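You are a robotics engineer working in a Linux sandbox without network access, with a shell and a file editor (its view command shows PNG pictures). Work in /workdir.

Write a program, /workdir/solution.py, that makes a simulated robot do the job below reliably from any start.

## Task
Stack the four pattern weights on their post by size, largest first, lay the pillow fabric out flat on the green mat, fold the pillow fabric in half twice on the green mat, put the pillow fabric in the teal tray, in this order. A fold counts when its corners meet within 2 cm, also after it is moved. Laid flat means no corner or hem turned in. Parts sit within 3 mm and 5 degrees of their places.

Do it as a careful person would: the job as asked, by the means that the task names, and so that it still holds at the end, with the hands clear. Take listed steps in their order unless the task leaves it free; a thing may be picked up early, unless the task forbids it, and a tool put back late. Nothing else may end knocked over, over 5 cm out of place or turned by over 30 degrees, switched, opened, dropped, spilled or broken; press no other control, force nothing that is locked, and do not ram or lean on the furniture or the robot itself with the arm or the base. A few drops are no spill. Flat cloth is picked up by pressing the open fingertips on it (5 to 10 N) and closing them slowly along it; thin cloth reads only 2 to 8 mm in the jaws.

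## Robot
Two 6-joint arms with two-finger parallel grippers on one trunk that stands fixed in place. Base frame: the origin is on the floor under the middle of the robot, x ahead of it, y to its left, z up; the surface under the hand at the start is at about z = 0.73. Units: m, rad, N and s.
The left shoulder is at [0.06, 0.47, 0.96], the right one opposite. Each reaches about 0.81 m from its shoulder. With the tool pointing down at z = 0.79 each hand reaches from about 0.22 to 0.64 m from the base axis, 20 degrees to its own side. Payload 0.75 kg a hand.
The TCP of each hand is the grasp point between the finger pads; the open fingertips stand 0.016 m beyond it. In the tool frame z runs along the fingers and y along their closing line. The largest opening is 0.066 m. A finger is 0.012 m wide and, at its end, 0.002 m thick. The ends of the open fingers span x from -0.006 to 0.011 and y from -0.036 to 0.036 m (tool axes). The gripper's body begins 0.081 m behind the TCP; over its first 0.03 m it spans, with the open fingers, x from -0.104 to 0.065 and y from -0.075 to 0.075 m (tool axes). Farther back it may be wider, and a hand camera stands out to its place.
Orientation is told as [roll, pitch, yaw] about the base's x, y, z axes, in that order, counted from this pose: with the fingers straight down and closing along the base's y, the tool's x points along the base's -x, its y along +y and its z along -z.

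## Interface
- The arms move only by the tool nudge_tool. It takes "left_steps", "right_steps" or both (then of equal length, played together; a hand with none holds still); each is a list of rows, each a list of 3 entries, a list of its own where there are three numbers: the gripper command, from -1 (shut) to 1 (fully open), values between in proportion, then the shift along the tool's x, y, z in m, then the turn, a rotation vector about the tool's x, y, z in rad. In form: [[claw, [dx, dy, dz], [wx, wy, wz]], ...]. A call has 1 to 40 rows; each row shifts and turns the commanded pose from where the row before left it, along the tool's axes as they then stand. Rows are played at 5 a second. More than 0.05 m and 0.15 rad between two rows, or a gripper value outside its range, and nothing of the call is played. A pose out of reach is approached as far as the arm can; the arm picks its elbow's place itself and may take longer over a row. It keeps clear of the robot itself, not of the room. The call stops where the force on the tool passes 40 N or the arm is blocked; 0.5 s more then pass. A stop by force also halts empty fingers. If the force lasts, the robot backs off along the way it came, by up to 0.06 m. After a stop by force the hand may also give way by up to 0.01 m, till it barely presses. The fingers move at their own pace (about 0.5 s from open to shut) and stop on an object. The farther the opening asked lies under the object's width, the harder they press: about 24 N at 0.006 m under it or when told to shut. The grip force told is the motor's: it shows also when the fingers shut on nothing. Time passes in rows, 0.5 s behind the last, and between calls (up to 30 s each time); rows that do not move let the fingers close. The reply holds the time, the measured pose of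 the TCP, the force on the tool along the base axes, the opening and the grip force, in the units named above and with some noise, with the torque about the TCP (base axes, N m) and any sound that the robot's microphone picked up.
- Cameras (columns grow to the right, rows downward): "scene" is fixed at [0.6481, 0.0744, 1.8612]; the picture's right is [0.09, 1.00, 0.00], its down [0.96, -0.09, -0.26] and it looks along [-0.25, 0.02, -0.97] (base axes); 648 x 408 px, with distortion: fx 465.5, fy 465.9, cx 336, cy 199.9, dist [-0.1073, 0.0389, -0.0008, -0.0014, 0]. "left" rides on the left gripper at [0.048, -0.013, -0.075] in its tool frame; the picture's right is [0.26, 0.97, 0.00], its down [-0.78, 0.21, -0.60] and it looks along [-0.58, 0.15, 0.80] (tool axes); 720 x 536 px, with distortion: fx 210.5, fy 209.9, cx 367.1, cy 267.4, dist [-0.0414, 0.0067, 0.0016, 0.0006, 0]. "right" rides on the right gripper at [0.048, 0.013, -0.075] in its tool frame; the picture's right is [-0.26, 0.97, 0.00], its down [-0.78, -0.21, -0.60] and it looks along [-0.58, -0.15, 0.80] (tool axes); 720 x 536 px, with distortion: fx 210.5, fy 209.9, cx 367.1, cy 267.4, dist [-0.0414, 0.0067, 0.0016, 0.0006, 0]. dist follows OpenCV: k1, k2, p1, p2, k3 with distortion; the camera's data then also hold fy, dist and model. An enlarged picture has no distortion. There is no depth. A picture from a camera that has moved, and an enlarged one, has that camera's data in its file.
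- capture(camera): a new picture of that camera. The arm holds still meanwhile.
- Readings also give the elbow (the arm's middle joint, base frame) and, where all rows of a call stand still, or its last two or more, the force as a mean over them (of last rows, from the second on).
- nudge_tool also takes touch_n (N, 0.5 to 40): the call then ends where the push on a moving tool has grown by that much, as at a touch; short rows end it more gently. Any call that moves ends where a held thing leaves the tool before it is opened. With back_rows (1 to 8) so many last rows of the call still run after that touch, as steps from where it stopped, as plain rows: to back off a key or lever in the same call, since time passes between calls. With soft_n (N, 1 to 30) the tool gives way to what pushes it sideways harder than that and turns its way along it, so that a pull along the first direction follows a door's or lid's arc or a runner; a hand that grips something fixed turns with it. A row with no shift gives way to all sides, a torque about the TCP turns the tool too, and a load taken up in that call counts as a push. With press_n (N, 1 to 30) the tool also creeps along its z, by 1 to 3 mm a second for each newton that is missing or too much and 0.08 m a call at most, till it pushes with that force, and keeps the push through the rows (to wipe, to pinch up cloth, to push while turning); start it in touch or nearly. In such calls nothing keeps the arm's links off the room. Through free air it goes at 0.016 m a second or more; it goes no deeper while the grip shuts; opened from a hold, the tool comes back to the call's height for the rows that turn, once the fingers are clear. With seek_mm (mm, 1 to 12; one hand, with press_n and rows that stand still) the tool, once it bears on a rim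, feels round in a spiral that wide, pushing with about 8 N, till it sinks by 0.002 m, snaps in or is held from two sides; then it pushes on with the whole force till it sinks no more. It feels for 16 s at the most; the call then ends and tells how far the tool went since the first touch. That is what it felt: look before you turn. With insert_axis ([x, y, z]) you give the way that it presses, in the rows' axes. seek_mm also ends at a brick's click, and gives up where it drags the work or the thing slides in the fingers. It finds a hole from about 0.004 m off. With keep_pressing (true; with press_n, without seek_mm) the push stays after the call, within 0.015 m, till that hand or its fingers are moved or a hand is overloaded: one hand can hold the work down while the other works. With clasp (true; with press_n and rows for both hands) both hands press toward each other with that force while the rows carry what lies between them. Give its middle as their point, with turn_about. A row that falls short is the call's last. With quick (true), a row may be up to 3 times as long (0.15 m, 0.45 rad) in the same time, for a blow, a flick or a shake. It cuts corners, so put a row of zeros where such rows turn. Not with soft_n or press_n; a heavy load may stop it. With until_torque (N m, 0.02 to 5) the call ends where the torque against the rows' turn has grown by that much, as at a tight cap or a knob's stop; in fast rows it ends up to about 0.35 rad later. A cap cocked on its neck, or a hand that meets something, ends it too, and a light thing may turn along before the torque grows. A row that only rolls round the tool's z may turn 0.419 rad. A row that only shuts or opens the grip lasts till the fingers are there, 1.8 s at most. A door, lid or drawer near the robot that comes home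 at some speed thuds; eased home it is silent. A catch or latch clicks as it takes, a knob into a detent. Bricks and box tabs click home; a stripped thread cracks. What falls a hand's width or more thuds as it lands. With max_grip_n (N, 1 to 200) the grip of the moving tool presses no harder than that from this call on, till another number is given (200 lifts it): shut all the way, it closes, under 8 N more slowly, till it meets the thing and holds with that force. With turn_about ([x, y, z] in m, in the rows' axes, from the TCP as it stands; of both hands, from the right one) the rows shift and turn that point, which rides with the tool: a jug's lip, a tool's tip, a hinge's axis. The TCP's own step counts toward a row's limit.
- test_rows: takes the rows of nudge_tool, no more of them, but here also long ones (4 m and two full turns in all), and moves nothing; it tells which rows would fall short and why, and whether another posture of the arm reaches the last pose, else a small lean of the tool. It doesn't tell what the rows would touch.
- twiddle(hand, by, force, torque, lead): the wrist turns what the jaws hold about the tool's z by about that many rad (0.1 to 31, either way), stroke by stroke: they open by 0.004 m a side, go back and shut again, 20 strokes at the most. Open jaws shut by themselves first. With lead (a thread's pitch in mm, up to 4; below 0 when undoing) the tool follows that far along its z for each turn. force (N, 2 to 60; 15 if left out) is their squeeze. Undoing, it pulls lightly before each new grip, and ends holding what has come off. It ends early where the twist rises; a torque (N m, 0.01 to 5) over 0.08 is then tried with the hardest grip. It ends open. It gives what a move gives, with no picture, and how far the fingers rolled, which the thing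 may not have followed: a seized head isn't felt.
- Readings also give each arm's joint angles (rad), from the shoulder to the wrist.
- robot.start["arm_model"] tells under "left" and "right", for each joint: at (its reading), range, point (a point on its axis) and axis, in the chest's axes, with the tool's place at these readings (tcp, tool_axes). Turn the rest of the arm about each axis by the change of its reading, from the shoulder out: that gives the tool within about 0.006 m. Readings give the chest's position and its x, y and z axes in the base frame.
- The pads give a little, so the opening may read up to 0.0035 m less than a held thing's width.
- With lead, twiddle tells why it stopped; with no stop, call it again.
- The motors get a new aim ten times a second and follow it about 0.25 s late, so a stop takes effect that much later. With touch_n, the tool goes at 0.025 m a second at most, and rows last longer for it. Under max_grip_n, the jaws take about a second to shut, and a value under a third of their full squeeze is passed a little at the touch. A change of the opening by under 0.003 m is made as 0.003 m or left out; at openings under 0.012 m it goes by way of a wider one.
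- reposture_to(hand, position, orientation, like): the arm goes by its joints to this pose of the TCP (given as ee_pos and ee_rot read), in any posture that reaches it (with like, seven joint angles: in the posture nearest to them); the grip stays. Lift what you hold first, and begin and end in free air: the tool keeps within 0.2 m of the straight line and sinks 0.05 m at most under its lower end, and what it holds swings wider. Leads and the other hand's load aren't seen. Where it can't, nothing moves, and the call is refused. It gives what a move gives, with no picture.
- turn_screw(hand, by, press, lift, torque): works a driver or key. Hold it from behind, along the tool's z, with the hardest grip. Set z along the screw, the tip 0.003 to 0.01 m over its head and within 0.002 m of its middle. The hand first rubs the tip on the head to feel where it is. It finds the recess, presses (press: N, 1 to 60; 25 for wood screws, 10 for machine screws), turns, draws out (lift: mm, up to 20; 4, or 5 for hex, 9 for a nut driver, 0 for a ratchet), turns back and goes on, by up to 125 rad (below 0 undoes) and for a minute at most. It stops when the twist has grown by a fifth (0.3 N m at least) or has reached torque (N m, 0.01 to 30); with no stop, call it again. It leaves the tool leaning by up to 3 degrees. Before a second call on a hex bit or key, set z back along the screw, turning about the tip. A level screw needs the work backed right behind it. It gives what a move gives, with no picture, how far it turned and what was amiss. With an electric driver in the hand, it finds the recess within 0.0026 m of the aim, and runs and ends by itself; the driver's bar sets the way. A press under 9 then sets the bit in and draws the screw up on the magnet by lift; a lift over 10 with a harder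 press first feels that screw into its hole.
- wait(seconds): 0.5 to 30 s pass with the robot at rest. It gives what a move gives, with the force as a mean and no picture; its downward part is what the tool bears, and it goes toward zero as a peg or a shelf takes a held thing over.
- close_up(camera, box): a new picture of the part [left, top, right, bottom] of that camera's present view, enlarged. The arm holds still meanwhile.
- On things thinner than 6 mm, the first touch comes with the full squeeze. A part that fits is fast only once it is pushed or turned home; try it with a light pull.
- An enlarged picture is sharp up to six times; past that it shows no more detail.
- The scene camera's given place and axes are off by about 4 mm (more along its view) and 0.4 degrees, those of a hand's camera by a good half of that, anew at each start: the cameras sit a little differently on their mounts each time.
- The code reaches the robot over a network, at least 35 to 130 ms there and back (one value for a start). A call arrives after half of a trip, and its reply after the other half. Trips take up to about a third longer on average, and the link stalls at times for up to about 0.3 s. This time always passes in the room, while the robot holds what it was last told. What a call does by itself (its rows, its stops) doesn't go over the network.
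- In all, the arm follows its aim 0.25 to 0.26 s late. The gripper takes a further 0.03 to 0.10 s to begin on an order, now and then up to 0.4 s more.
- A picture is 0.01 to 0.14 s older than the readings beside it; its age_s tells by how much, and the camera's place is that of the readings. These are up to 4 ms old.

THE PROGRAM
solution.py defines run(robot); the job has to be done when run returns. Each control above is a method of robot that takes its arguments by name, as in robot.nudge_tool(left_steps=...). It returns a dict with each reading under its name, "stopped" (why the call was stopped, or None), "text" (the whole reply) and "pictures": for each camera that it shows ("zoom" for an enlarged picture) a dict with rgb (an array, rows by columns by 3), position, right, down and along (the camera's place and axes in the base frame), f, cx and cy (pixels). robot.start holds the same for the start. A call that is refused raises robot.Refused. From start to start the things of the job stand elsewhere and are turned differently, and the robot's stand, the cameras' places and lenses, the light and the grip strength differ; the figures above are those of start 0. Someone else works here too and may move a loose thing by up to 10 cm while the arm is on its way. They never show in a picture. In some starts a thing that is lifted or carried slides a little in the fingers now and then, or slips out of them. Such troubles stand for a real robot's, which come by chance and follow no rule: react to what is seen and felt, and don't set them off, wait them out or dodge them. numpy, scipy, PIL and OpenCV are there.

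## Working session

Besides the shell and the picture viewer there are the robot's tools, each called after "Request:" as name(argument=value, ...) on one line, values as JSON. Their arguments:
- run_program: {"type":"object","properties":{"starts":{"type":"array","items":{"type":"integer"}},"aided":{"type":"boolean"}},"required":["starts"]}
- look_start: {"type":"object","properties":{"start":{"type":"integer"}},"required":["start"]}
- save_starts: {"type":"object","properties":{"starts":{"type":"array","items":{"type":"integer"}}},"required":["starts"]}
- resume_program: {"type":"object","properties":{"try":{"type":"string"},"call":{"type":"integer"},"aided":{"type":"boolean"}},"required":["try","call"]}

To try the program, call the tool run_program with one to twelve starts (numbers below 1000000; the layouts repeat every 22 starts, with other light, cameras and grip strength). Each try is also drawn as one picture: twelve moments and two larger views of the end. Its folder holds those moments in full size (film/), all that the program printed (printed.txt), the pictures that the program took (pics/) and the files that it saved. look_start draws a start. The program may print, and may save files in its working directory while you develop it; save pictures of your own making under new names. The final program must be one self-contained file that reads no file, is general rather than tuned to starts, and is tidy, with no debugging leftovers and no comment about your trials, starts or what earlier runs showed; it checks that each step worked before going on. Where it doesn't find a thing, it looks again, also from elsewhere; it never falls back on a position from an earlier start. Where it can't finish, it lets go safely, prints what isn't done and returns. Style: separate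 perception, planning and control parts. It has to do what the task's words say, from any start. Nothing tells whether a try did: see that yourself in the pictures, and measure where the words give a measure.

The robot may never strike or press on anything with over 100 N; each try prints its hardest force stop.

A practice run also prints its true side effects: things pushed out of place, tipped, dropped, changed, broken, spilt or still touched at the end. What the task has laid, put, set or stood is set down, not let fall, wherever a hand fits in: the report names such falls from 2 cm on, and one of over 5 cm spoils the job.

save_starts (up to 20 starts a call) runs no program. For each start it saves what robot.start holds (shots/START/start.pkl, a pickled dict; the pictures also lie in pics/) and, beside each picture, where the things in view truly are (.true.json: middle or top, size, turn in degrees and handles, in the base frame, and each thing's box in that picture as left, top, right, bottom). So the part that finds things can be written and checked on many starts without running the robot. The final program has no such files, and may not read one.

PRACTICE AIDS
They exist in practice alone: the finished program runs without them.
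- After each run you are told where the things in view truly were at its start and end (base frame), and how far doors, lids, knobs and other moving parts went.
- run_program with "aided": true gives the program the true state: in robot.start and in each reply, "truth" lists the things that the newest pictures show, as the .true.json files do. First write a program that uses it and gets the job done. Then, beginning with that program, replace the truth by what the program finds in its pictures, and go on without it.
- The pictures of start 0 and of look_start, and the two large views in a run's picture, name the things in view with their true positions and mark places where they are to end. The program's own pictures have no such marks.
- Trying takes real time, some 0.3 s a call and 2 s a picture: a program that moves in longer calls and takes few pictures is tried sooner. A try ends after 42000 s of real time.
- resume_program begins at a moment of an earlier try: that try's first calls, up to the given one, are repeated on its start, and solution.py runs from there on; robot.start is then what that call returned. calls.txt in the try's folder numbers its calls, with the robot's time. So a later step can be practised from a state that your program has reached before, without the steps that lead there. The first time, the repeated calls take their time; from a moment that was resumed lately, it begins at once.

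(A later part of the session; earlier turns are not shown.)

```bash
cd /workdir; cat tmp/L; cat tmp/ed2.py; wc -l src/*
```

```text
#!/bin/bash
ls /workdir/runs | sort | tail -1 | cut -c1-3
import sys; sys.path.insert(0,'/workdir')
from ed import *
sub('src/00_head.py','''STROKING_JAWS = 0.006''','''ONE_LAYER = 0.00275  # the widest opening at which that grip has a pleat of a single layer
STROKING_JAWS = 0.006''')
sub('src/40_fabric_plan.py','''    In the basket the fingers have most room at the middle of a side. Fabric that lies folded is taken well inside
    its rim, where the fingertips meet the uppermost layer alone."""''','''    In the basket the fingers have most room at the middle of a side. Fabric that lies folded is pinched well inside
    its rim and along its length, so that the fingertips gather the uppermost layer alone."""''',
'''        tips = [Tip(seen.middle - 0.04 * inward, inward, np.pi / 2) for inward in heading(np.arange(8) * np.pi / 4)]
''','''        across, along = seen.box.axes.T[np.argsort(seen.box.size)]
        tips = [Tip(seen.middle + end * (seen.box.size.max() / 2 - 0.09) * along + (aside - 0.036) * inward, inward, np.pi / 2)
                for end, inward, aside in product((-1, 1), (across, -across), (-0.025, 0.0, 0.025))]
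''',
'''def plan_corner_looks(corner):''','''def plan_pin(corner):
    """The pose in which shut fingertips hold all layers down behind a packet's loose corner, clear of the other hand."""
    along = corner.axes[0]
    return Pose(above(corner.place + (0.06, 0.03) @ corner.axes, 0.003), hand_axes(-leftward(along), 0.45, along))


def plan_corner_looks(corner):''')
sub('src/75_fabric.py','''def span_of(rig):''','''def keep_one_layer(rig, hand):
    """Tell whether a pinch has a single layer; several would never fall apart, and are put down again."""
    if rig.opening(hand) < ONE_LAYER:
        return True
    log('NOTE layers')  #dev
    rig.move({hand: raised(rig.goal(hand), -0.028)}, speed=0.1)
    let_go(rig, [hand], PLEAT_WIDTH)
    return False


def span_of(rig):''',
'''        if corner is None:
            hand = OTHER[hand]
            continue
        grips[hand] = take_tip(rig, table, hand, corner, hem_bite(hand, -1), np.array([1.0, -SIDE[hand]]))
''','''        if corner:
            grips[hand] = take_tip(rig, table, hand, corner, hem_bite(hand, -1), np.array([1.0, -SIDE[hand]]))
        if not (corner and keep_one_layer(rig, hand)):
            park(rig, [hand])
            hand = OTHER[hand]
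            continue
''',
'''            unfurl(rig, table, spot, hand)
''','''            if table.vessel_at(tip.place) == "basket" or keep_one_layer(rig, hand):
                unfurl(rig, table, spot, hand)
''')
redef('src/80_fold.py','take_packet','''def take_packet(rig, table, seen, side, figure):
    """Scoop up the packet's closed end. Lest the upper layers be dragged along, the other hand pins them,
    and the finger that bears on them holds still."""
    for width in PACKET_PLEAT.width + np.array([0.0, 0.003, -0.003, 0.006, -0.006, 0.0]):
        grips = {"left": plan_scoop(rig.arms["left"], table, seen, side, width)}
        pins = {"right": plan_pin(loose_corner(seen, side))}
        if not (travel(rig, pins, STROKING_JAWS) and travel(rig, grips, width) and press_down(rig, pins, 9.0)):
            raise Mishap("a hand was stopped on its way")
        failed = try_pleats(rig, grips, PACKET_PLEAT._replace(width=width), -width / 2 * seen.box.axes[:, 1])
        lift_off(rig, pins)
        park(rig, pins)
        if not failed:
            return
        seen = even_corners(rig, table, side, figure)
    raise Mishap("the jaws get no clean hold of all layers")
''')
sub('src/80_fold.py','''        elif uncurls < kinked + (height > 0.009):''','''        elif uncurls < kinked + (height > 0.009) * (3 if CORNERS_MEET < gap < 0.027 else 1):''',
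'''    # The loose corners would not be caught so well a second time.
''','','''END_PLEAT.width / 2 * ahead, [side])''','''END_PLEAT.width / 2 * ahead)''',
'''def try_pleats(rig, grips, pleat, follow, lenient=()):''','''def try_pleats(rig, grips, pleat, follow, lenient=False):''',
'''tells these hands. The lenient ones keep a bunched pleat."""''','''tells these hands. If lenient, they keep a bunched pleat."""''',
'''(np.inf if hand in lenient else thickest)''','''(np.inf if lenient else thickest)''',
'''follow=np.zeros(2), lenient=()):''','''follow=np.zeros(2)):''',
'''lenient if count < len(steps) else HANDS)''','''lenient=count == len(steps))''')
   153 src/00_head.py
   211 src/10_view.py
   133 src/15_things.py
   316 src/20_fabric_view.py
   137 src/30_arm.py
    76 src/35_reach.py
    26 src/38_weight_plan.py
   343 src/40_fabric_plan.py
   178 src/50_rig.py
   147 src/55_hands.py
    67 src/60_calib.py
   157 src/65_weights.py
   302 src/75_fabric.py
   255 src/80_fold.py
  2501 total
```

```bash
cd /workdir; cat src/75_fabric.py
```

```text
def look_at_fabric(rig, table):
    """The fabric's silhouette, from an enlarged picture of wherever it lies."""
    for _ in range(3):
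        extent = fabric_extent(rig.scene_view())
        if extent is not None:
            top = TopView(rig.scene_view(above(extent.grown(0.05).corners)), extent.middle,
                          length(extent.size) / 2 + 0.05, 0.001, table.floor_at(extent.middle) + 0.003)
            for patch in fabric_patches(top):
                fab(); log('   seen', round(top.area(patch), 4), Silhouette(top, patch).box)  #dev
                return Silhouette(top, patch)
    raise Mishap("the fabric is not to be seen")


def look_afresh(rig, table):
    """Take the hands out of the way and see how everything stands; tells the fabric's silhouette."""
    park(rig)
    survey(rig, table)
    return look_at_fabric(rig, table)


def take_tip(rig, table, hand, tip, bite, later):
    """Pinch a tip of the fabric after a close look at it; its middle line is to run in another direction later.

    Tells the grip."""
    arm, swing = rig.arms[hand], wrapped(bearing(later) - bearing(tip.inward))
    pose, cost = plan_bite(arm, table, tip, bite, swing)
    if cost > 10:
        raise Mishap("a tip of the fabric is out of reach")
    if not travel(rig, {hand: pose}, bite.opening):
        raise Mishap("a hand was stopped on its way")
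    if table.vessel_at(tip.place) == "basket":
        return gather(rig, hand, pose)
    tip = tip_near(rig.hand_view(hand), tip)
    closer, cost = plan_bite(arm, table, tip, bite, swing)
    log('closer', (1000 * (closer.point - pose.point)).round(), round(cost, 2))  #dev
    return grip_on(tip, pinch(rig, hand, closer if cost < 10 else pose))


def keep_one_layer(rig, hand):
    """Tell whether a pinch has a single layer; several would never fall apart, and are put down again."""
    if rig.opening(hand) < ONE_LAYER:
        return True
    log('NOTE layers')  #dev
    rig.move({hand: raised(rig.goal(hand), -0.028)}, speed=0.1)
    let_go(rig, [hand], PLEAT_WIDTH)
    return False


def span_of(rig):
    return float(length(rig.goal("left").point - rig.goal("right").point))


def hang_from(rig, hand, place):
    """Lift the fabric clear of everything by one hand, and bring it over a place."""
    arm, start = rig.arms[hand], rig.goal(hand)
    rig.move({hand: [reaching(arm, np.maximum(start.point, above(start.point, 0.15)), facing_of(start)),
                     reaching(arm, above(arm.within(start.point, 0.58), 0.56)),
                     reaching(arm, above(arm.within(place, 0.7), 0.55))]}, speed=0.24, rest=2)


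def set_down(rig, table):
    """Lay whatever fabric the hands hold on the mat, and let go of it."""
    hands = [hand for hand in HANDS if rig.jaws[hand] <= FABRIC_GRIP]
    if len(hands) == 2:
        stations = [held_across(table.mat, -0.05, np.clip(span_of(rig), 0.22, 0.34), height) for height in (0.2, 0.02)]
        rig.move(plan_carry(rig.arms, table, {hand: facing_of(rig.goal(hand)) for hand in HANDS}, stations))
    elif hands:
        hand, = hands
        park(rig, [OTHER[hand]])
        hang_from(rig, hand, np.array([0.42, -0.15 * SIDE[hand]]))
        stations = [above(rig.goal(hand).point, 0.42)]
        stations += [above(table.mat.place((-0.05, SIDE[hand] * way)), height) for way, height in ((0.1, 0.1), (0.12, 0.02))]
        rig.move({hand: [reaching(rig.arms[hand], point) for point in stations]})
    if hands:
        let_go(rig, hands, 0.05)


def hold_out(rig, table, spot, grips, way, stations):
    """Carry the held edge of the fabric through stations, as it is to be laid down going ahead (1) or back (-1)."""
    ahead, across = spot.axes.T
    facings = {hand: heading(bearing(-way * ahead - SIDE[hand] * across) + grips[hand].skew) for hand in HANDS}
    carry(rig, table, facings, [held_across(spot, *station) for station in stations], 0.15, rest=2)
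    fab()  #dev


def sight_hanging_tip(rig, hand, twist):
    """Turn the hanging fabric, bring its lowest tip to the height of a level hand, and find it; None if it is gone."""
    arm, holder = rig.arms[hand], rig.arms[OTHER[hand]]
    top = rig.goal(OTHER[hand]).point
    region = Rectangle(top[:2], np.full(2, 0.22), bearing(arm.outward(top)))
    rig.move({hand: side_pose(arm, above(top, 0.28), 0.2)}, jaws={hand: FULL_OPENING})
    tip = hanging_tip([rig.hand_view(hand)], region._replace(size=region.size * [0, 1]), (0.01, 0.42))
    if tip is None:
        return None
    rise = min(TABLE_Z + 0.15 - tip.point[2], TABLE_Z + 0.63 - top[2])
    height = tip.point[2] + rise - TABLE_Z
    facing = heading(bearing(holder.outward(top)) + twist)
    rig.move({OTHER[hand]: reaching(holder, top + rise * UP, facing)}, rest=2)
    views = []
    for aside in (-0.13, 0.22, 0.03):
        rig.move({hand: side_pose(arm, above(top, height + 0.05), 0.15, SIDE[hand] * aside)}, rest=1)
        views.append(rig.hand_view(hand, np.concatenate([above(region.grown(-0.03).corners, height + way)
                                                         for way in (-0.05, 0.04)])))
    return hanging_tip(views, region, (max(height - 0.06, 0.08), height + 0.05))


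def take_hanging_corner(rig, hand):
    """Take the lowest corner of the fabric that hangs from the other hand, once it is turned edgeways
    to the jaws. Tells the way from grip to grip."""
    arm, holder, twist = rig.arms[hand], OTHER[hand], 0.0
    clear = side_pose(arm, above(rig.goal(holder).point, 0.28), 0.2)
    rig.swing(hand, clear)
    for tolerance in (0.55, 0.65, 0.9, 1.6, 1.6, 1.6):
        tip = sight_hanging_tip(rig, hand, twist)
        log('NOTE tip', tip_error(rig, hand, tip and tip.point))  #dev
        if tip is None:
            twist = wrapped(2 * (twist + 0.7)) / 2
            continue
        askew = wrapped(2 * (tip.plane - bearing(arm.outward(tip.point)))) / 2
        log('NOTE', round(np.degrees(askew)))  #dev
        twist = wrapped(2 * (twist - askew)) / 2 if abs(twist - askew) > 2.2 else twist - askew
        if abs(askew) > tolerance:
            continue
        grip = tip.point + HANGING_GRIP.offset[0] * UP
        rig.move({hand: [side_pose(arm, grip, back) for back in (0.09, 0.03)]})
        rig.hand_view(hand)  #dev
        rig.steer(hand, side_pose(arm, grip, -0.016))
        rig.set_jaws({hand: AIR_GRIP}, rows=3)
        log('PINCHED', hand, rig.opening(hand))  #dev
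        if rig.opening(hand) > AIR_GRIP + 0.0003:
            chord, grip = span_of(rig), grip + 0.05 * UP
            aslant = grip + (chord - 0.04) * unit([0, SIDE[holder], 1])
            rig.move({hand: side_pose(arm, grip), holder: reaching(rig.arms[holder], aslant, facing_of(rig.goal(holder)))})
            rig.swing(hand, side_pose(arm, grip + 0.02 * UP, lean=0.4))
            return chord
        rig.set_jaws({hand: FULL_OPENING})
        rig.move({hand: side_pose(arm, grip, 0.12)})
    rig.swing(hand, side_pose(arm, clear.point, lean=0.3))
    raise Mishap("no corner of the fabric hangs free")


def trail_next_corner(rig, table, spot, keepers, chord):
    """Trail the fabric away from the robot, and let go with a hand that can then take a better corner.

    Tells that hand and the corner, or None for a hidden one."""
    hand, span = OTHER[keepers[0]], np.clip(chord - 0.012, 0.24, 0.44)
    grips = {keepers[0]: HANGING_GRIP, hand: Grip(None, bearing(facing_of(rig.goal(hand))) + SIDE[hand] * np.pi / 2)}
    lane = Rectangle(np.array([0.3, spot.middle[1] / 2]), None, 0.0)
    hold_out(rig, table, lane, grips, 0, [(0.12, span - 0.01, 0.4), (0.0, span, 0.4)])
    hold_out(rig, table, lane, grips, 0, [(0.0, span, 0.37), (0.31, span, 0.09)])
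    keeper, corner = next_corner(rig.arms, table, look_at_fabric(rig, table), {hand: rig.goal(hand).point for hand in HANDS}, keepers)
    log('NOTE', round(1000 * chord), held_corners(rig), keeper[0], corner and which_corner(corner))  #dev
    hand = OTHER[keeper]
    carry(rig, table, {hand: facing_of(rig.goal(hand))}, [{hand: above(rig.goal(hand).point, 0.04)}])
    let_go(rig, [hand], 0.04)
    park(rig, [hand])
    return hand, corner


def shed(rig, table, spot, hand):
    """Stand the held hem on end under the hand that has just taken it, so that a flap that lay over it slides off."""
    carry(rig, table, {side: facing_of(rig.goal(side)) for side in HANDS},
          [{side: above(rig.goal(side).point, 0.14) for side in HANDS},
           {side: above(spot.place((-0.02, SIDE[side] * 0.06)), 0.55 if side == hand else 0.23) for side in HANDS}], rest=3)
    fab()  #dev


def unfurl(rig, table, spot, hand):
    """Open out the fabric that a hand holds by any point. The other hand takes the corner that hangs lowest,
    and one of them then takes the next corner. Till that gives them a long hem, they go on by turns."""
    grips = {}
    for _ in range(4):
        if Spy.t > KEEP.get('limit', 1e9): raise StepFailed('time')  #dev
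        hang_from(rig, hand, np.array([0.44, 0.03 * SIDE[hand]]))
        chord, grips[OTHER[hand]] = take_hanging_corner(rig, OTHER[hand]), HANGING_GRIP
        keepers = [OTHER[hand], hand] if hand in grips else [OTHER[hand]]
        hand, corner = trail_next_corner(rig, table, spot, keepers, chord)
        if corner:
            grips[hand] = take_tip(rig, table, hand, corner, hem_bite(hand, -1), np.array([1.0, -SIDE[hand]]))
        if not (corner and keep_one_layer(rig, hand)):
            park(rig, [hand])
            hand = OTHER[hand]
            continue
        shed(rig, table, spot, hand)
        seen = lay_out(rig, table, spot, grips, -1, HEM_SPAN + 0.015)
        if seen.is_spread():
            return
        if seen.depth(rig.goal(hand).point) < -0.09:
            hand = OTHER[hand]
        let_go(rig, [OTHER[hand]], 0.04)
        park(rig, [OTHER[hand]])
    raise Mishap("the fabric shows no long hem")


def trail_out(rig, table, spot, grips, way, stations):
    """Hang the fabric up by the long hem in the hands and lower it through stations."""
    carry(rig, table, {hand: facing_of(rig.goal(hand)) for hand in HANDS},
          [{hand: np.maximum(rig.goal(hand).point, above(rig.goal(hand).point, 0.14)) for hand in HANDS}])
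    hold_out(rig, table, spot, grips, way, [(0.0, stations[0][1] - 0.005, 0.38), stations[0]])
    hold_out(rig, table, spot, grips, way, stations[1:])


def lay_out(rig, table, spot, grips, way, span=HEM_SPAN):
    """Lay the fabric on its spot by the long hem in the hands, going ahead (1) or back (-1), and let go
    if it has spread. Tells its silhouette before that."""
    trail_out(rig, table, spot, grips, way, [(way * (0.14 - short), span, height) for short, height in landing(0.3, 0.024)])
    seen = look_at_fabric(rig, table)
    log('NOTE dis', round(1000 * seen.disorder(-way)), *map(which_corner, seen.hem(-way).values()))  #dev
    if seen.is_spread():
        unpinch(rig, table, grips, hem_corners(*spot.corners[list(Silhouette.HEMS[way])], way))
    return seen


def take_hem(rig, table, spot, seen, way):
    """Take the far (1) or the near (-1) hem by both its ends; tells the grips."""
    ahead, across = spot.axes.T
    grips = {}
    for hand, corner in seen.hem(way).items():
        grips[hand] = take_tip(rig, table, hand, corner, hem_bite(hand, way), -way * ahead - SIDE[hand] * across)
        if len(grips) == 1:
            rig.move({hand: shifted(rig.goal(hand), -0.03 * SIDE[hand] * across)})
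    log('grips', grips)  #dev
    return grips


def flatten_corners(rig, table, seen):
    """Find the corners that stand up, and pinch their kinks the other way; tells whether there were any."""
    standing = []
    for hand, indices in zip(HANDS, ((0, 1), (2, 3))):
        travel(rig, {hand: plan_end_look(rig.arms[hand], seen, hand)}, FULL_OPENING, rest=1)
        for index in indices:
            corner = seen.corners()[index]
            view = rig.hand_view(hand, above(Rectangle(corner.place + 0.03 * corner.inward, np.full(2, 0.15), 0.0).corners))
            log('NOTE rise', index, round(1000 * corner_rise(view, rig.scene, seen, index)), true_rise(corner))  #dev
            if corner_rise(view, rig.scene, seen, index) > 0.006:
                standing.append(index)
        park(rig, [hand])
    for index in standing:
        hand = HANDS[index < 2]
        path = plan_flattening(rig.arms[hand], table, seen, index)
        if path and travel(rig, {hand: path[0]}, KINK_SPAN):
            if rig.move({hand: path[:-1]}, speed=0.08) and press_down(rig, {hand: path[-1]}):
                for opening in (0.003, KINK_SPAN + 0.004):
                    rig.set_jaws({hand: opening}, rows=6)
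            lift_off(rig, [hand])
            if Spy.truth: rig.hand_view(hand); log('NOTE ironed', index, true_rise(seen.corners()[index]))  #dev
    return bool(standing)


def smooth(rig, table, seen):
    """Rub turned-in corners open, stretch slack lines and flatten standing corners; tells the fabric's silhouette."""
    done, flattenings = [], 0
    while seen.is_spread():
        gaps(); log('NOTE', ''.join('xo'[int(o)] for o in seen.open_corners()), round(1000 * seen.deepest_dent()), round(1000 * table.mat.depth(seen.rim).min()))  #dev
        opened = seen.open_corners()
        slack = [line for line in (*seen.HEMS.values(), *seen.DIAGONALS)
                 if line not in done and seen.shortfall(line) > 0.012 and opened[list(line)].all()]
        tucked = [index for index in range(4) if index not in done and not opened[index]]
        if seen.worst_shortfall() > 0.04 or opened.sum() < 2:
            break
        if tucked:
            done.append(tucked[0])
            plan = plan_rub(rig.arms, table, seen, tucked[0])
            log('NOTE rub', tucked[0], plan is not None)  #dev
            if plan:
                rub(rig, *plan)
        elif slack and opened.all():
            done.append(max(slack, key=seen.shortfall))
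            log('NOTE stretch', *done[-1])  #dev
            stroke(rig, table, plan_stretch(seen, done[-1]))
        elif flattenings < 2 and flatten_corners(rig, table, seen):
            done, flattenings = [], flattenings + 1
        else:
            break
        seen = look_afresh(rig, table)
    return seen


def spread_out(rig, table, tried):
    """Get the fabric to lie flat on the mat, from whatever state it is in; tells its silhouette."""
    ways = []
    for _ in range(8):
        seen, spot = smooth(rig, table, look_afresh(rig, table)), plan_spot(table)
        if table.mat.depth(seen.rim).min() > -0.003 and seen.is_flat() and plan_crease_grips(rig.arms, table, seen):
            return seen
        if Spy.t > KEEP.get('limit', 1e9): raise StepFailed('time')  #dev
        way = plan_relay(rig.arms, table, seen, ways)
        if way:
            log('NOTE relay', way)  #dev
            ways.append(way)
            if not lay_out(rig, table, spot, take_hem(rig, table, spot, seen, way), way).is_spread():
                raise Mishap("a corner has slipped out")
        else:
            hand, tip = plan_heap_grip(rig.arms, table, seen, tried)
            ways.clear()
            tried.append(tip.place)
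            take_tip(rig, table, hand, tip, HEAP_BITE, tip.inward)
            if table.vessel_at(tip.place) == "basket" or keep_one_layer(rig, hand):
                unfurl(rig, table, spot, hand)
    raise Mishap("the fabric does not lie flat")
```

```bash
cd /workdir; cat src/80_fold.py; cat src/55_hands.py
```

```text
def centre_on_crease(rig, grips):
    """Look from just above the grips, and tell them as shifted onto the fabric's middle line."""
    rig.move({hand: raised(grip, 0.02) for hand, grip in grips.items()}, rest=1)
    centred = {}
    for hand, grip in grips.items():
        across = unit(grip.axes[:2, 1])
        centred[hand] = shifted(grip, across * (mirror_line(rig.hand_view(hand), grip.point, across) or 0.0))
    return centred


def try_pleats(rig, grips, pleat, follow, lenient=False):
    """Gather pleats, while the hands follow the closing fingers by some shift.

    Jaws that have not got all layers cleanly let them out again; tells these hands. If lenient, they keep a bunched pleat."""
    if not press_down(rig, grips, pleat.push):
        raise Mishap("a hand was stopped on its way")
    for hand in grips:
        if rig.push(hand) > 20:
            log('NOTE ease', hand, rig.push(hand))  #dev
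            rig.move({hand: raised(rig.goal(hand), 0.0012)})
    closed = close_along(rig, grips, follow, pleat.grip)
    rig.move({hand: raised(shifted(grip, follow), 0.012) for hand, grip in grips.items()}, speed=0.05, rest=2)
    for h in grips: log('PINCHED', h, rig.opening(h)); rig.hand_view(h)  #dev
    thinnest, thickest = pleat.thickness
    failed = [hand for hand in grips if not (closed and thinnest < rig.opening(hand) < (np.inf if lenient else thickest))]
    if failed:
        press_down(rig, {hand: shifted(grips[hand], follow) for hand in failed})
        close_along(rig, failed, -follow, pleat.width)
        rig.move({hand: raised(grips[hand], 0.03) for hand in failed}, speed=0.1)
    return failed


def take_pleats(rig, grips, pleat, steps, follow=np.zeros(2)):
    """Get a clean pleat in both hands, going aside by some steps if need be; tells the grips."""
    grips, failed = dict(grips), HANDS
    for count, step in enumerate((np.zeros(2), *steps)):
        grips.update({hand: shifted(grips[hand], step) for hand in failed})
        failed = try_pleats(rig, {hand: grips[hand] for hand in failed}, pleat, follow, lenient=count == len(steps))
        if not failed:
            return {hand: shifted(grip, follow) for hand, grip in grips.items()}
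    raise Mishap("the jaws get no clean hold of all layers")


def check_fold(seen, size):
    cg('FOLD'); log('NOTE size', ss(1000 * (np.sort(seen.box.size) - size)), round(seen.area / size.prod(), 3))  #dev
    if np.abs(np.sort(seen.box.size) - size).max() > 0.04:
        raise Mishap("the fabric's corners do not meet")
    return seen


def fold_lengthwise(rig, table, seen):
    """Lift the flat fabric by its middle line, so that its halves hang together, and trail it down as a strip."""
    grips, ahead = plan_crease_grips(rig.arms, table, seen), seen.box.axes[:, 0]
    if not travel(rig, grips, CREASE_PLEAT.width):
        raise Mishap("a hand was stopped on its way")
    grips = take_pleats(rig, centre_on_crease(rig, grips), CREASE_PLEAT, np.outer((0.004, -0.008, 0.006, -0.004), leftward(ahead)))
    for paths in plan_trail(grips, ahead):
        lead(rig, paths, speed=0.12, rest=2)
        if rig.goal("left").point[2] > 0.85: [rig.hand_view(h) for h in HANDS]; log('HANG'); fab()  #dev
    unscoop(rig, HANDS, -ahead, 0.03)
    return check_fold(look_afresh(rig, table), STRIP_SIZE)


def turn_strip(rig, table, seen, figure):
    """Turn the strip so that the end at which its lower layer stands out is the near one: that layer will go round
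    the outside of the next fold. Tells on which side the strip then is open, and how far the layer stands out."""
    end = lower_layers_end(seen, figure)
    if end is None:
        raise Mishap("the fabric's corners do not meet")
    swivel(rig, plan_strip_turn(rig.arms, table, seen.box, end[0]), STROKING_JAWS)
    two(end[0])  #dev
    return end


def press_end(rig, hand, corner):
    """Tip the packet's uppermost end forward: the grip has left a kink in it."""
    *approach, end = plan_end_press(rig.arms[hand], corner)
    travel(rig, {hand: approach[0]}, STROKING_JAWS)
    rig.move({hand: approach}, speed=0.08)
    press_down(rig, {hand: end}, 10.0)
    lift_off(rig, [hand])


def push_onto_mat(rig, table):
    """See that the strip's near end lies on the mat, at whose edge a fingertip would catch; tells its silhouette."""
    seen = check_fold(look_afresh(rig, table), STRIP_SIZE)
    depth = min(table.mat.depth(corner.place) for corner in seen.hem(-1).values())
    log('NOTE depth', round(1000 * depth))  #dev
    if depth > 0.007:
        return seen
    ahead = seen.box.axes[:, 0]
    stroke(rig, table, {HANDS[int(seen.middle[1] < 0)]: (seen.middle + 0.02 * ahead, (0.016 - depth) * ahead)}, 7.5)
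    return check_fold(look_afresh(rig, table), STRIP_SIZE)


def fold_crosswise(rig, table, side, overhang):
    """Take the strip's near end, draw the strip within reach by it, and lay it on the far end."""
    grips, ahead = plan_end_grips(push_onto_mat(rig, table), side)
    if not travel(rig, grips, END_PLEAT.width):
        raise Mishap("a hand was stopped on its way")
    relate()  #dev
    grips = take_pleats(rig, grips, END_PLEAT, np.outer((-0.005, -0.004, 0.006), ahead), END_PLEAT.width / 2 * ahead)
    middle = (grips["left"].point + grips["right"].point)[:2] / 2
    back = max(0.225, table.mat.corners[:, 0].min() - 0.075) - middle[0]
    lead(rig, plan_end_carry(rig.arms, table, grips, middle, ahead, [(0.0, 0.03, 0.3), (back, 0.19, 0.3)]), speed=0.1, rest=2)
    corner, middle = plan_end_place(look_at_fabric(rig, table), {hand: rig.goal(hand).point for hand in HANDS}, side,
                                    overhang, rig.opening(OTHER[side]))

    def lay(stations, **options):
        lead(rig, plan_end_carry(rig.arms, table, grips, middle, -corner.axes[0], stations), **options)
        shot(rig, side)  #dev

    log('NOTE end', ss(1000 * middle))  #dev
    lay([(-0.215, 0.17, 0.3), (-0.13, 0.14, 0.3), (-0.062, 0.06, 0.3), (-0.049, 0.024, 0.3)], speed=0.08, rest=1)
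    # The rear fingers draw back to let the end spring open; it falls forward as the front ones leave.
    lay([(-0.072, 0.028, 0.0)], speed=0.014, jaws=dict.fromkeys(HANDS, 0.05), rest=1)
    lay([(-0.045, 0.03, 0.0), (-0.02, 0.07, 0.0)], speed=0.05)
    park(rig, [OTHER[side]])
    press_end(rig, side, corner)
    seen = check_fold(look_afresh(rig, table), PACKET_SIZE)
    insets = (outermost_corners(seen.rim, corner) - corner.place) @ corner.axes.T
    log('NOTE beyond', ss(1000 * insets), ss(1000 * (TC() - corner.place) @ corner.axes.T) if Spy.truth else '')  #dev
    if length(np.minimum(insets - LOWEST_CORNER, 0)).max() > CORNERS_MEET + 0.001:
        raise Mishap("the strip's end has fallen beyond the other one")
    return seen


def turn_packet(rig, table, seen):
    swivel(rig, {"left": plan_packet_turn(rig.arms["left"], table, seen.box)}, FULL_OPENING)


def corner_gap(rig, table, hand, corner, figure):
    """Measure a packet's loose corner. Tells the uppermost layer's, how far that lies behind the one that is farthest
    along and how high it is, and the widest gap between the corners."""
    views, floor = [], table.floor_at(corner.place + 0.05 * corner.axes.sum(0))
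    for pose in plan_corner_looks(corner):
        travel(rig, {hand: pose}, FULL_OPENING, rest=1)
        views.append(rig.hand_view(hand, above(corner.place + list(product((-0.025, 0.15), (-0.025, 0.07))) @ corner.axes)))
    uppermost, outermost = uppermost_corner(views, corner, figure), corners_in(views[0], corner, floor)
    if uppermost is None or outermost is None:
        raise Mishap("the packet's corners do not lie open on each other")
    corners, (*behind, height) = np.vstack([uppermost, outermost]), uppermost - outermost[0]
    note_gap(corner, corners)  #dev
    return corner._replace(place=uppermost[:2]), behind @ corner.axes[0], height, length(corners[:, None] - corners).max()


def uncurl(rig, table, hand, corner):
    """Bend the kink behind a corner the other way: raise a ridge there between the fingertips, and draw it flat again."""
    pose = over_corner(corner, (0.024, 0.008), table.floor_at(corner.place + 0.05 * corner.axes.sum(0)) + 0.004)
    if has_room(table, pose, 0.043) and travel(rig, {hand: pose}, 0.04):
        if press_down(rig, {hand: pose}, 6.0):
            for opening in (0.019, 0.043):
                rig.set_jaws({hand: opening}, rows=4)
        lift_off(rig, [hand])


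def even_corners(rig, table, side, figure, kinked=False):
    """Draw the packet's uppermost corner forward and lay it down, till it meets the others; tells the silhouette."""
    tugs = uncurls = 0
    while True:
        seen = check_fold(look_afresh(rig, table), PACKET_SIZE)
        corner = loose_corner(seen, side)
        uppermost, behind, height, gap = corner_gap(rig, table, "right", corner, figure)
        if tugs < 3 and behind > 0.004 + 0.003 * tugs:
            tugs += 1
            rub(rig, "right", -(behind + 0.012) * corner.axes[0], plan_tug(seen, corner), 3.0)
        elif uncurls < kinked + (height > 0.009) * (3 if CORNERS_MEET < gap < 0.027 else 1):
            uncurls += 1
            uncurl(rig, table, "right", uppermost)
        elif gap > CORNERS_MEET:
            raise Mishap("the fabric's corners do not meet")
        else:
            return seen


def take_packet(rig, table, seen, side, figure):
    """Scoop up the packet's closed end. Lest the upper layers be dragged along, the other hand pins them,
    and the finger that bears on them holds still."""
    for width in PACKET_PLEAT.width + np.array([0.0, 0.003, -0.003, 0.006, -0.006, 0.0]):
        grips = {"left": plan_scoop(rig.arms["left"], table, seen, side, width)}
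        pins = {"right": plan_pin(loose_corner(seen, side))}
        if not (travel(rig, pins, STROKING_JAWS) and travel(rig, grips, width) and press_down(rig, pins, 9.0)):
            raise Mishap("a hand was stopped on its way")
        failed = try_pleats(rig, grips, PACKET_PLEAT._replace(width=width), -width / 2 * seen.box.axes[:, 1])
        lift_off(rig, pins)
        park(rig, pins)
        if not failed:
            return
        seen = even_corners(rig, table, side, figure)
    raise Mishap("the jaws get no clean hold of all layers")


def put_in_tray(rig, table, side):
    """Draw the held packet over the tray's wall, so that its layers stay lying on each other."""
    survey(rig, table)
    tray = table.vessels["teal tray"].outline
    lead(rig, {"left": plan_tray_entry(tray, side)}, speed=0.08, rest=1)
    unscoop(rig, ["left"], tray.axes[:, 1], 0.036)


def settle_in_tray(rig, table, side, figure):
    """See that the packet lies within the tray with its corners together; a corner that stands up is laid down."""
    for spare in (2, 1, 0):
        seen = check_fold(look_afresh(rig, table), PACKET_SIZE)
        log('NOTE in', round(1000 * table.vessels["teal tray"].outline.depth(seen.rim).min()))  #dev
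        if table.vessels["teal tray"].outline.depth(seen.rim).min() < -0.01:
            raise Mishap("the packet hangs over the tray's wall")
        uppermost, behind, _, gap = corner_gap(rig, table, "left", loose_corner(seen, side), figure)
        if gap < CORNERS_MEET - 0.002 * spare:
            return
        if not spare or max(behind, gap - 0.004) > 0.025:
            raise Mishap("the fabric's corners have parted in the tray")
        uncurl(rig, table, "left", uppermost)


def put_fabric_away(rig, table, to_do):
    """Spread the fabric, fold it and put it in the tray; after a mishap it is taken up afresh."""
    tried = []
    for spare in reversed(range(FABRIC_ROUNDS)):
        try:
            to_do[:] = STEPS[1:]
            set_down(rig, table)
            flat = spread_out(rig, table, tried)
            log('NOTE FLAT', round(Spy.t), true_slant()); draw(rig); KEEP['figure'] = flat.corner_figure()  #dev
            to_do.pop(0)
            figure = flat.corner_figure()
            side, overhang = turn_strip(rig, table, fold_lengthwise(rig, table, flat), figure)
            turn_packet(rig, table, fold_crosswise(rig, table, side, overhang))
            packet = even_corners(rig, table, side, figure, kinked=True)
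            to_do.pop(0)
            take_packet(rig, table, packet, side, figure)
            put_in_tray(rig, table, side)
            settle_in_tray(rig, table, side, figure)
            if Spy.t < KEEP.get('again', 0): continue  #dev
            to_do.pop(0)
            return
        except Mishap:
            log('NOTE MISHAP', traceback.format_exc().split('Mishap: ')[-1].strip())  #dev
            if not spare or rig.reading["t"] > PATIENCE:
                raise


def run(robot):
    rig, table, to_do = Rig(robot), None, list(STEPS)
    try:
        table = Table(calibrate(rig))
        stack_weights(rig, table)
        put_fabric_away(rig, table, to_do)
    except (StepFailed, robot.Refused) as trouble:
        print(f"Stopped, as {trouble}. Not done: {'; '.join(to_do)}.")
    try:
        set_down(rig, table)
        park(rig)
    except (StepFailed, robot.Refused) as trouble:
        print(f"The hands are not clear, as {trouble}.")
def travel(rig, poses, opening=None, rest=0):
    """Go over everything on the table to above the given poses."""
    paths = {}
    for hand, pose in poses.items():
        paths[hand] = [end if end.point[2] > TABLE_Z + TRAVEL_HEIGHT else Pose(above(end.point, TRAVEL_HEIGHT), end.axes)
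                       for end in (rig.goal(hand), pose)]
    return rig.move(paths, speed=0.23, jaws=None if opening is None else dict.fromkeys(poses, opening), rest=rest)


def lead(rig, paths, **options):
    """Move hands that have the fabric; a stop on the way is a mishap."""
    if not rig.move(paths, **options):
        raise Mishap("a hand was stopped on its way")


def carry(rig, table, facings, stations, speed=0.2, rest=0):
    """Lead the hands that hold the fabric through stations."""
    lead(rig, plan_carry(rig.arms, table, facings, stations), speed=speed, rest=rest)


def press_down(rig, poses, push=PINCH_PUSH):
    """Set the fingertips of one or both hands down with a push; False if they are stopped on the way."""
    if max(rig.goal(hand).point[2] - pose.point[2] for hand, pose in poses.items()) > 0.025:
        if not rig.move({hand: raised(pose, 0.012) for hand, pose in poses.items()}, speed=0.11):
            return False
    touches = {hand: shifted(pose, rig.miss(hand)[:2]) for hand, pose in poses.items()}
    for again in range(4):
        aims = {hand: [touch, rig.arms[hand].pressing(touch, rig.aim[hand], push)][bool(again):] for hand, touch in touches.items()}
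        if not rig.move(aims, speed=0.06):
            return False
        where(rig, *aims)  #dev
        errors = {hand: rig.tip(hand).point[2] - touch.point[2] for hand, touch in touches.items()}
        touches = {hand: raised(touches[hand], error) for hand, error in errors.items() if abs(error) > 0.0015}
        if not touches:
            break
    return True


def sweep(rig, ends, opening):
    """Draw fingertips that bear on the fabric along the table to their ends."""
    for _ in range(2):
        rig.move({hand: shifted(rig.goal(hand), end - rig.tip(hand).point[:2]) for hand, end in ends.items()},
                 speed=0.04, jaws=dict.fromkeys(ends, opening))
        where(rig)  #dev
    [rig.hand_view(h) for h in ends if KEEP.get('peek')]  #dev


def close_along(rig, hands, shift, opening):
    """Open or shut the jaws slowly, while the hands go along the table by some shift; False if they are stopped."""
    return rig.move({hand: [shifted(rig.goal(hand), share * shift) for share in np.linspace(0, 1, 9)[1:]] for hand in hands},
                    jaws=dict.fromkeys(hands, opening))


def lift_off(rig, hands):
    rig.move({hand: Pose(rig.tip(hand).point + 0.07 * UP, rig.goal(hand).axes) for hand in hands}, speed=0.15)


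def gather(rig, hand, pose):
    """Take hold of the uppermost fold of a heap: a bunch of folds would tangle in the jaws."""
    for height in np.arange(0.031, 0.0, -0.008):
        rig.set_jaws({hand: HEAP_BITE.opening})
        rig.move({hand: raised(pose, height)}, speed=0.12)
        where(rig, hand); rig.hand_view(hand)  #dev
        rig.set_jaws({hand: AIR_GRIP}, rows=4)
        log('PINCHED', hand, rig.opening(hand))  #dev
        if rig.opening(hand) > 0.005:
            let_go(rig, [hand], 0.02)
            raise Mishap("the jaws have caught more than a fold")
        if rig.opening(hand) > 0.0015:
            break
    rig.move({hand: raised(pose, height + 0.03)}, speed=0.1)
    rig.hand_view(hand)  #dev


def pinch(rig, hand, pose):
    """Gather a pleat of the uppermost layer between the fingertips; tells where they were set down."""
    press_down(rig, {hand: pose})
    grip = rig.tip(hand)
    rig.set_jaws({hand: FABRIC_GRIP})
    rig.move({hand: raised(pose, 0.035)}, speed=0.1)
    log('PINCHED', hand, rig.opening(hand)); rig.hand_view(hand)  #dev
    return grip


def let_go(rig, hands, opening):
    """Open the jaws and draw the fingers straight up."""
    rig.set_jaws(dict.fromkeys(hands, opening))
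    lift_off(rig, hands)


def unpinch(rig, table, grips, corners):
    """Set the held corners of a hem down in their places.

    The hands come down toward each other, so that the loose ends trail out behind them and are not
    turned under. The opening fingers then draw the pleats out flat."""
    across = unit(corners["left"].place - corners["right"].place)
    ends = {hand: plan_release(rig.arms[hand], table, grips[hand], corners[hand]) for hand in HANDS}
    rig.move({hand: raised(shifted(end, -0.008 * SIDE[hand] * across), 0.02) for hand, end in ends.items()}, speed=0.12)
    pleats = {hand: end for hand, end in ends.items() if grips[hand] is not HANGING_GRIP}
    press_down(rig, {hand: shifted(end, -0.034 * SIDE[hand] * across) for hand, end in pleats.items()})
    for hand, end in pleats.items():
        sweep(rig, {hand: end.point[:2] + 0.003 * SIDE[hand] * across}, PLEAT_WIDTH)
    lift_off(rig, pleats)
    for hand in set(ends) - set(pleats):
        rig.move({hand: raised(ends[hand], 0.004)}, speed=0.1)
        let_go(rig, [hand], FULL_OPENING)


def unscoop(rig, hands, outward, opening):
    """Let go of a crease by drawing the outer fingers away, so that it falls outward."""
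    poses = {hand: rig.goal(hand) for hand in hands}
    rig.move({hand: Pose(point + np.copysign(opening / 2, axes[:2, 1] @ outward) * axes[:, 1], axes)
              for hand, (point, axes) in poses.items()}, 0.04, dict.fromkeys(hands, opening))
    lift_off(rig, hands)


def swivel(rig, paths, opening):
    """Turn folded fabric on the mat under the fingertips."""
    starts = {hand: path[0] for hand, path in paths.items()}
    if not (travel(rig, starts, opening) and press_down(rig, starts, 7.5)):
        raise Mishap("a hand was stopped on its way")
    rig.move({hand: [Pose(pose.point + rig.goal(hand).point - path[0].point, pose.axes) for pose in path[1:]]
              for hand, path in paths.items()}, speed=0.06)
    where(rig)  #dev
    lift_off(rig, paths)
    rig.move({hand: shifted(rig.goal(hand), -0.08 * rig.arms[hand].outward(path[-1].point)) for hand, path in paths.items()})


def rub(rig, hand, shift, starts, push=1.5):
    """Hold the fabric down with one hand, and let the other one's fingertips slide lightly over it."""
    if travel(rig, starts, STROKING_JAWS):
        press_down(rig, {OTHER[hand]: starts[OTHER[hand]]}, 11.0)
        press_down(rig, {hand: starts[hand]}, push)
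        rig.move({hand: shifted(rig.goal(hand), shift)}, speed=0.04)
        lift_off(rig, HANDS)


def stroke(rig, table, strokes, push=PINCH_PUSH):
    """Shift the fabric under the fingertips of one or both hands; a stroke tells a place and a shift."""
    plans = {hand: plan_stroke(rig.arms[hand], table, *path) for hand, path in strokes.items()}
    poses = {hand: pose for hand, (pose, _) in plans.items()}
    if max(cost for _, cost in plans.values()) < 10 and travel(rig, poses, STROKING_JAWS):
        press_down(rig, poses, push)
        sweep(rig, {hand: rig.tip(hand).point[:2] + shift for hand, (_, shift) in strokes.items()}, STROKING_JAWS)
        lift_off(rig, strokes)
```

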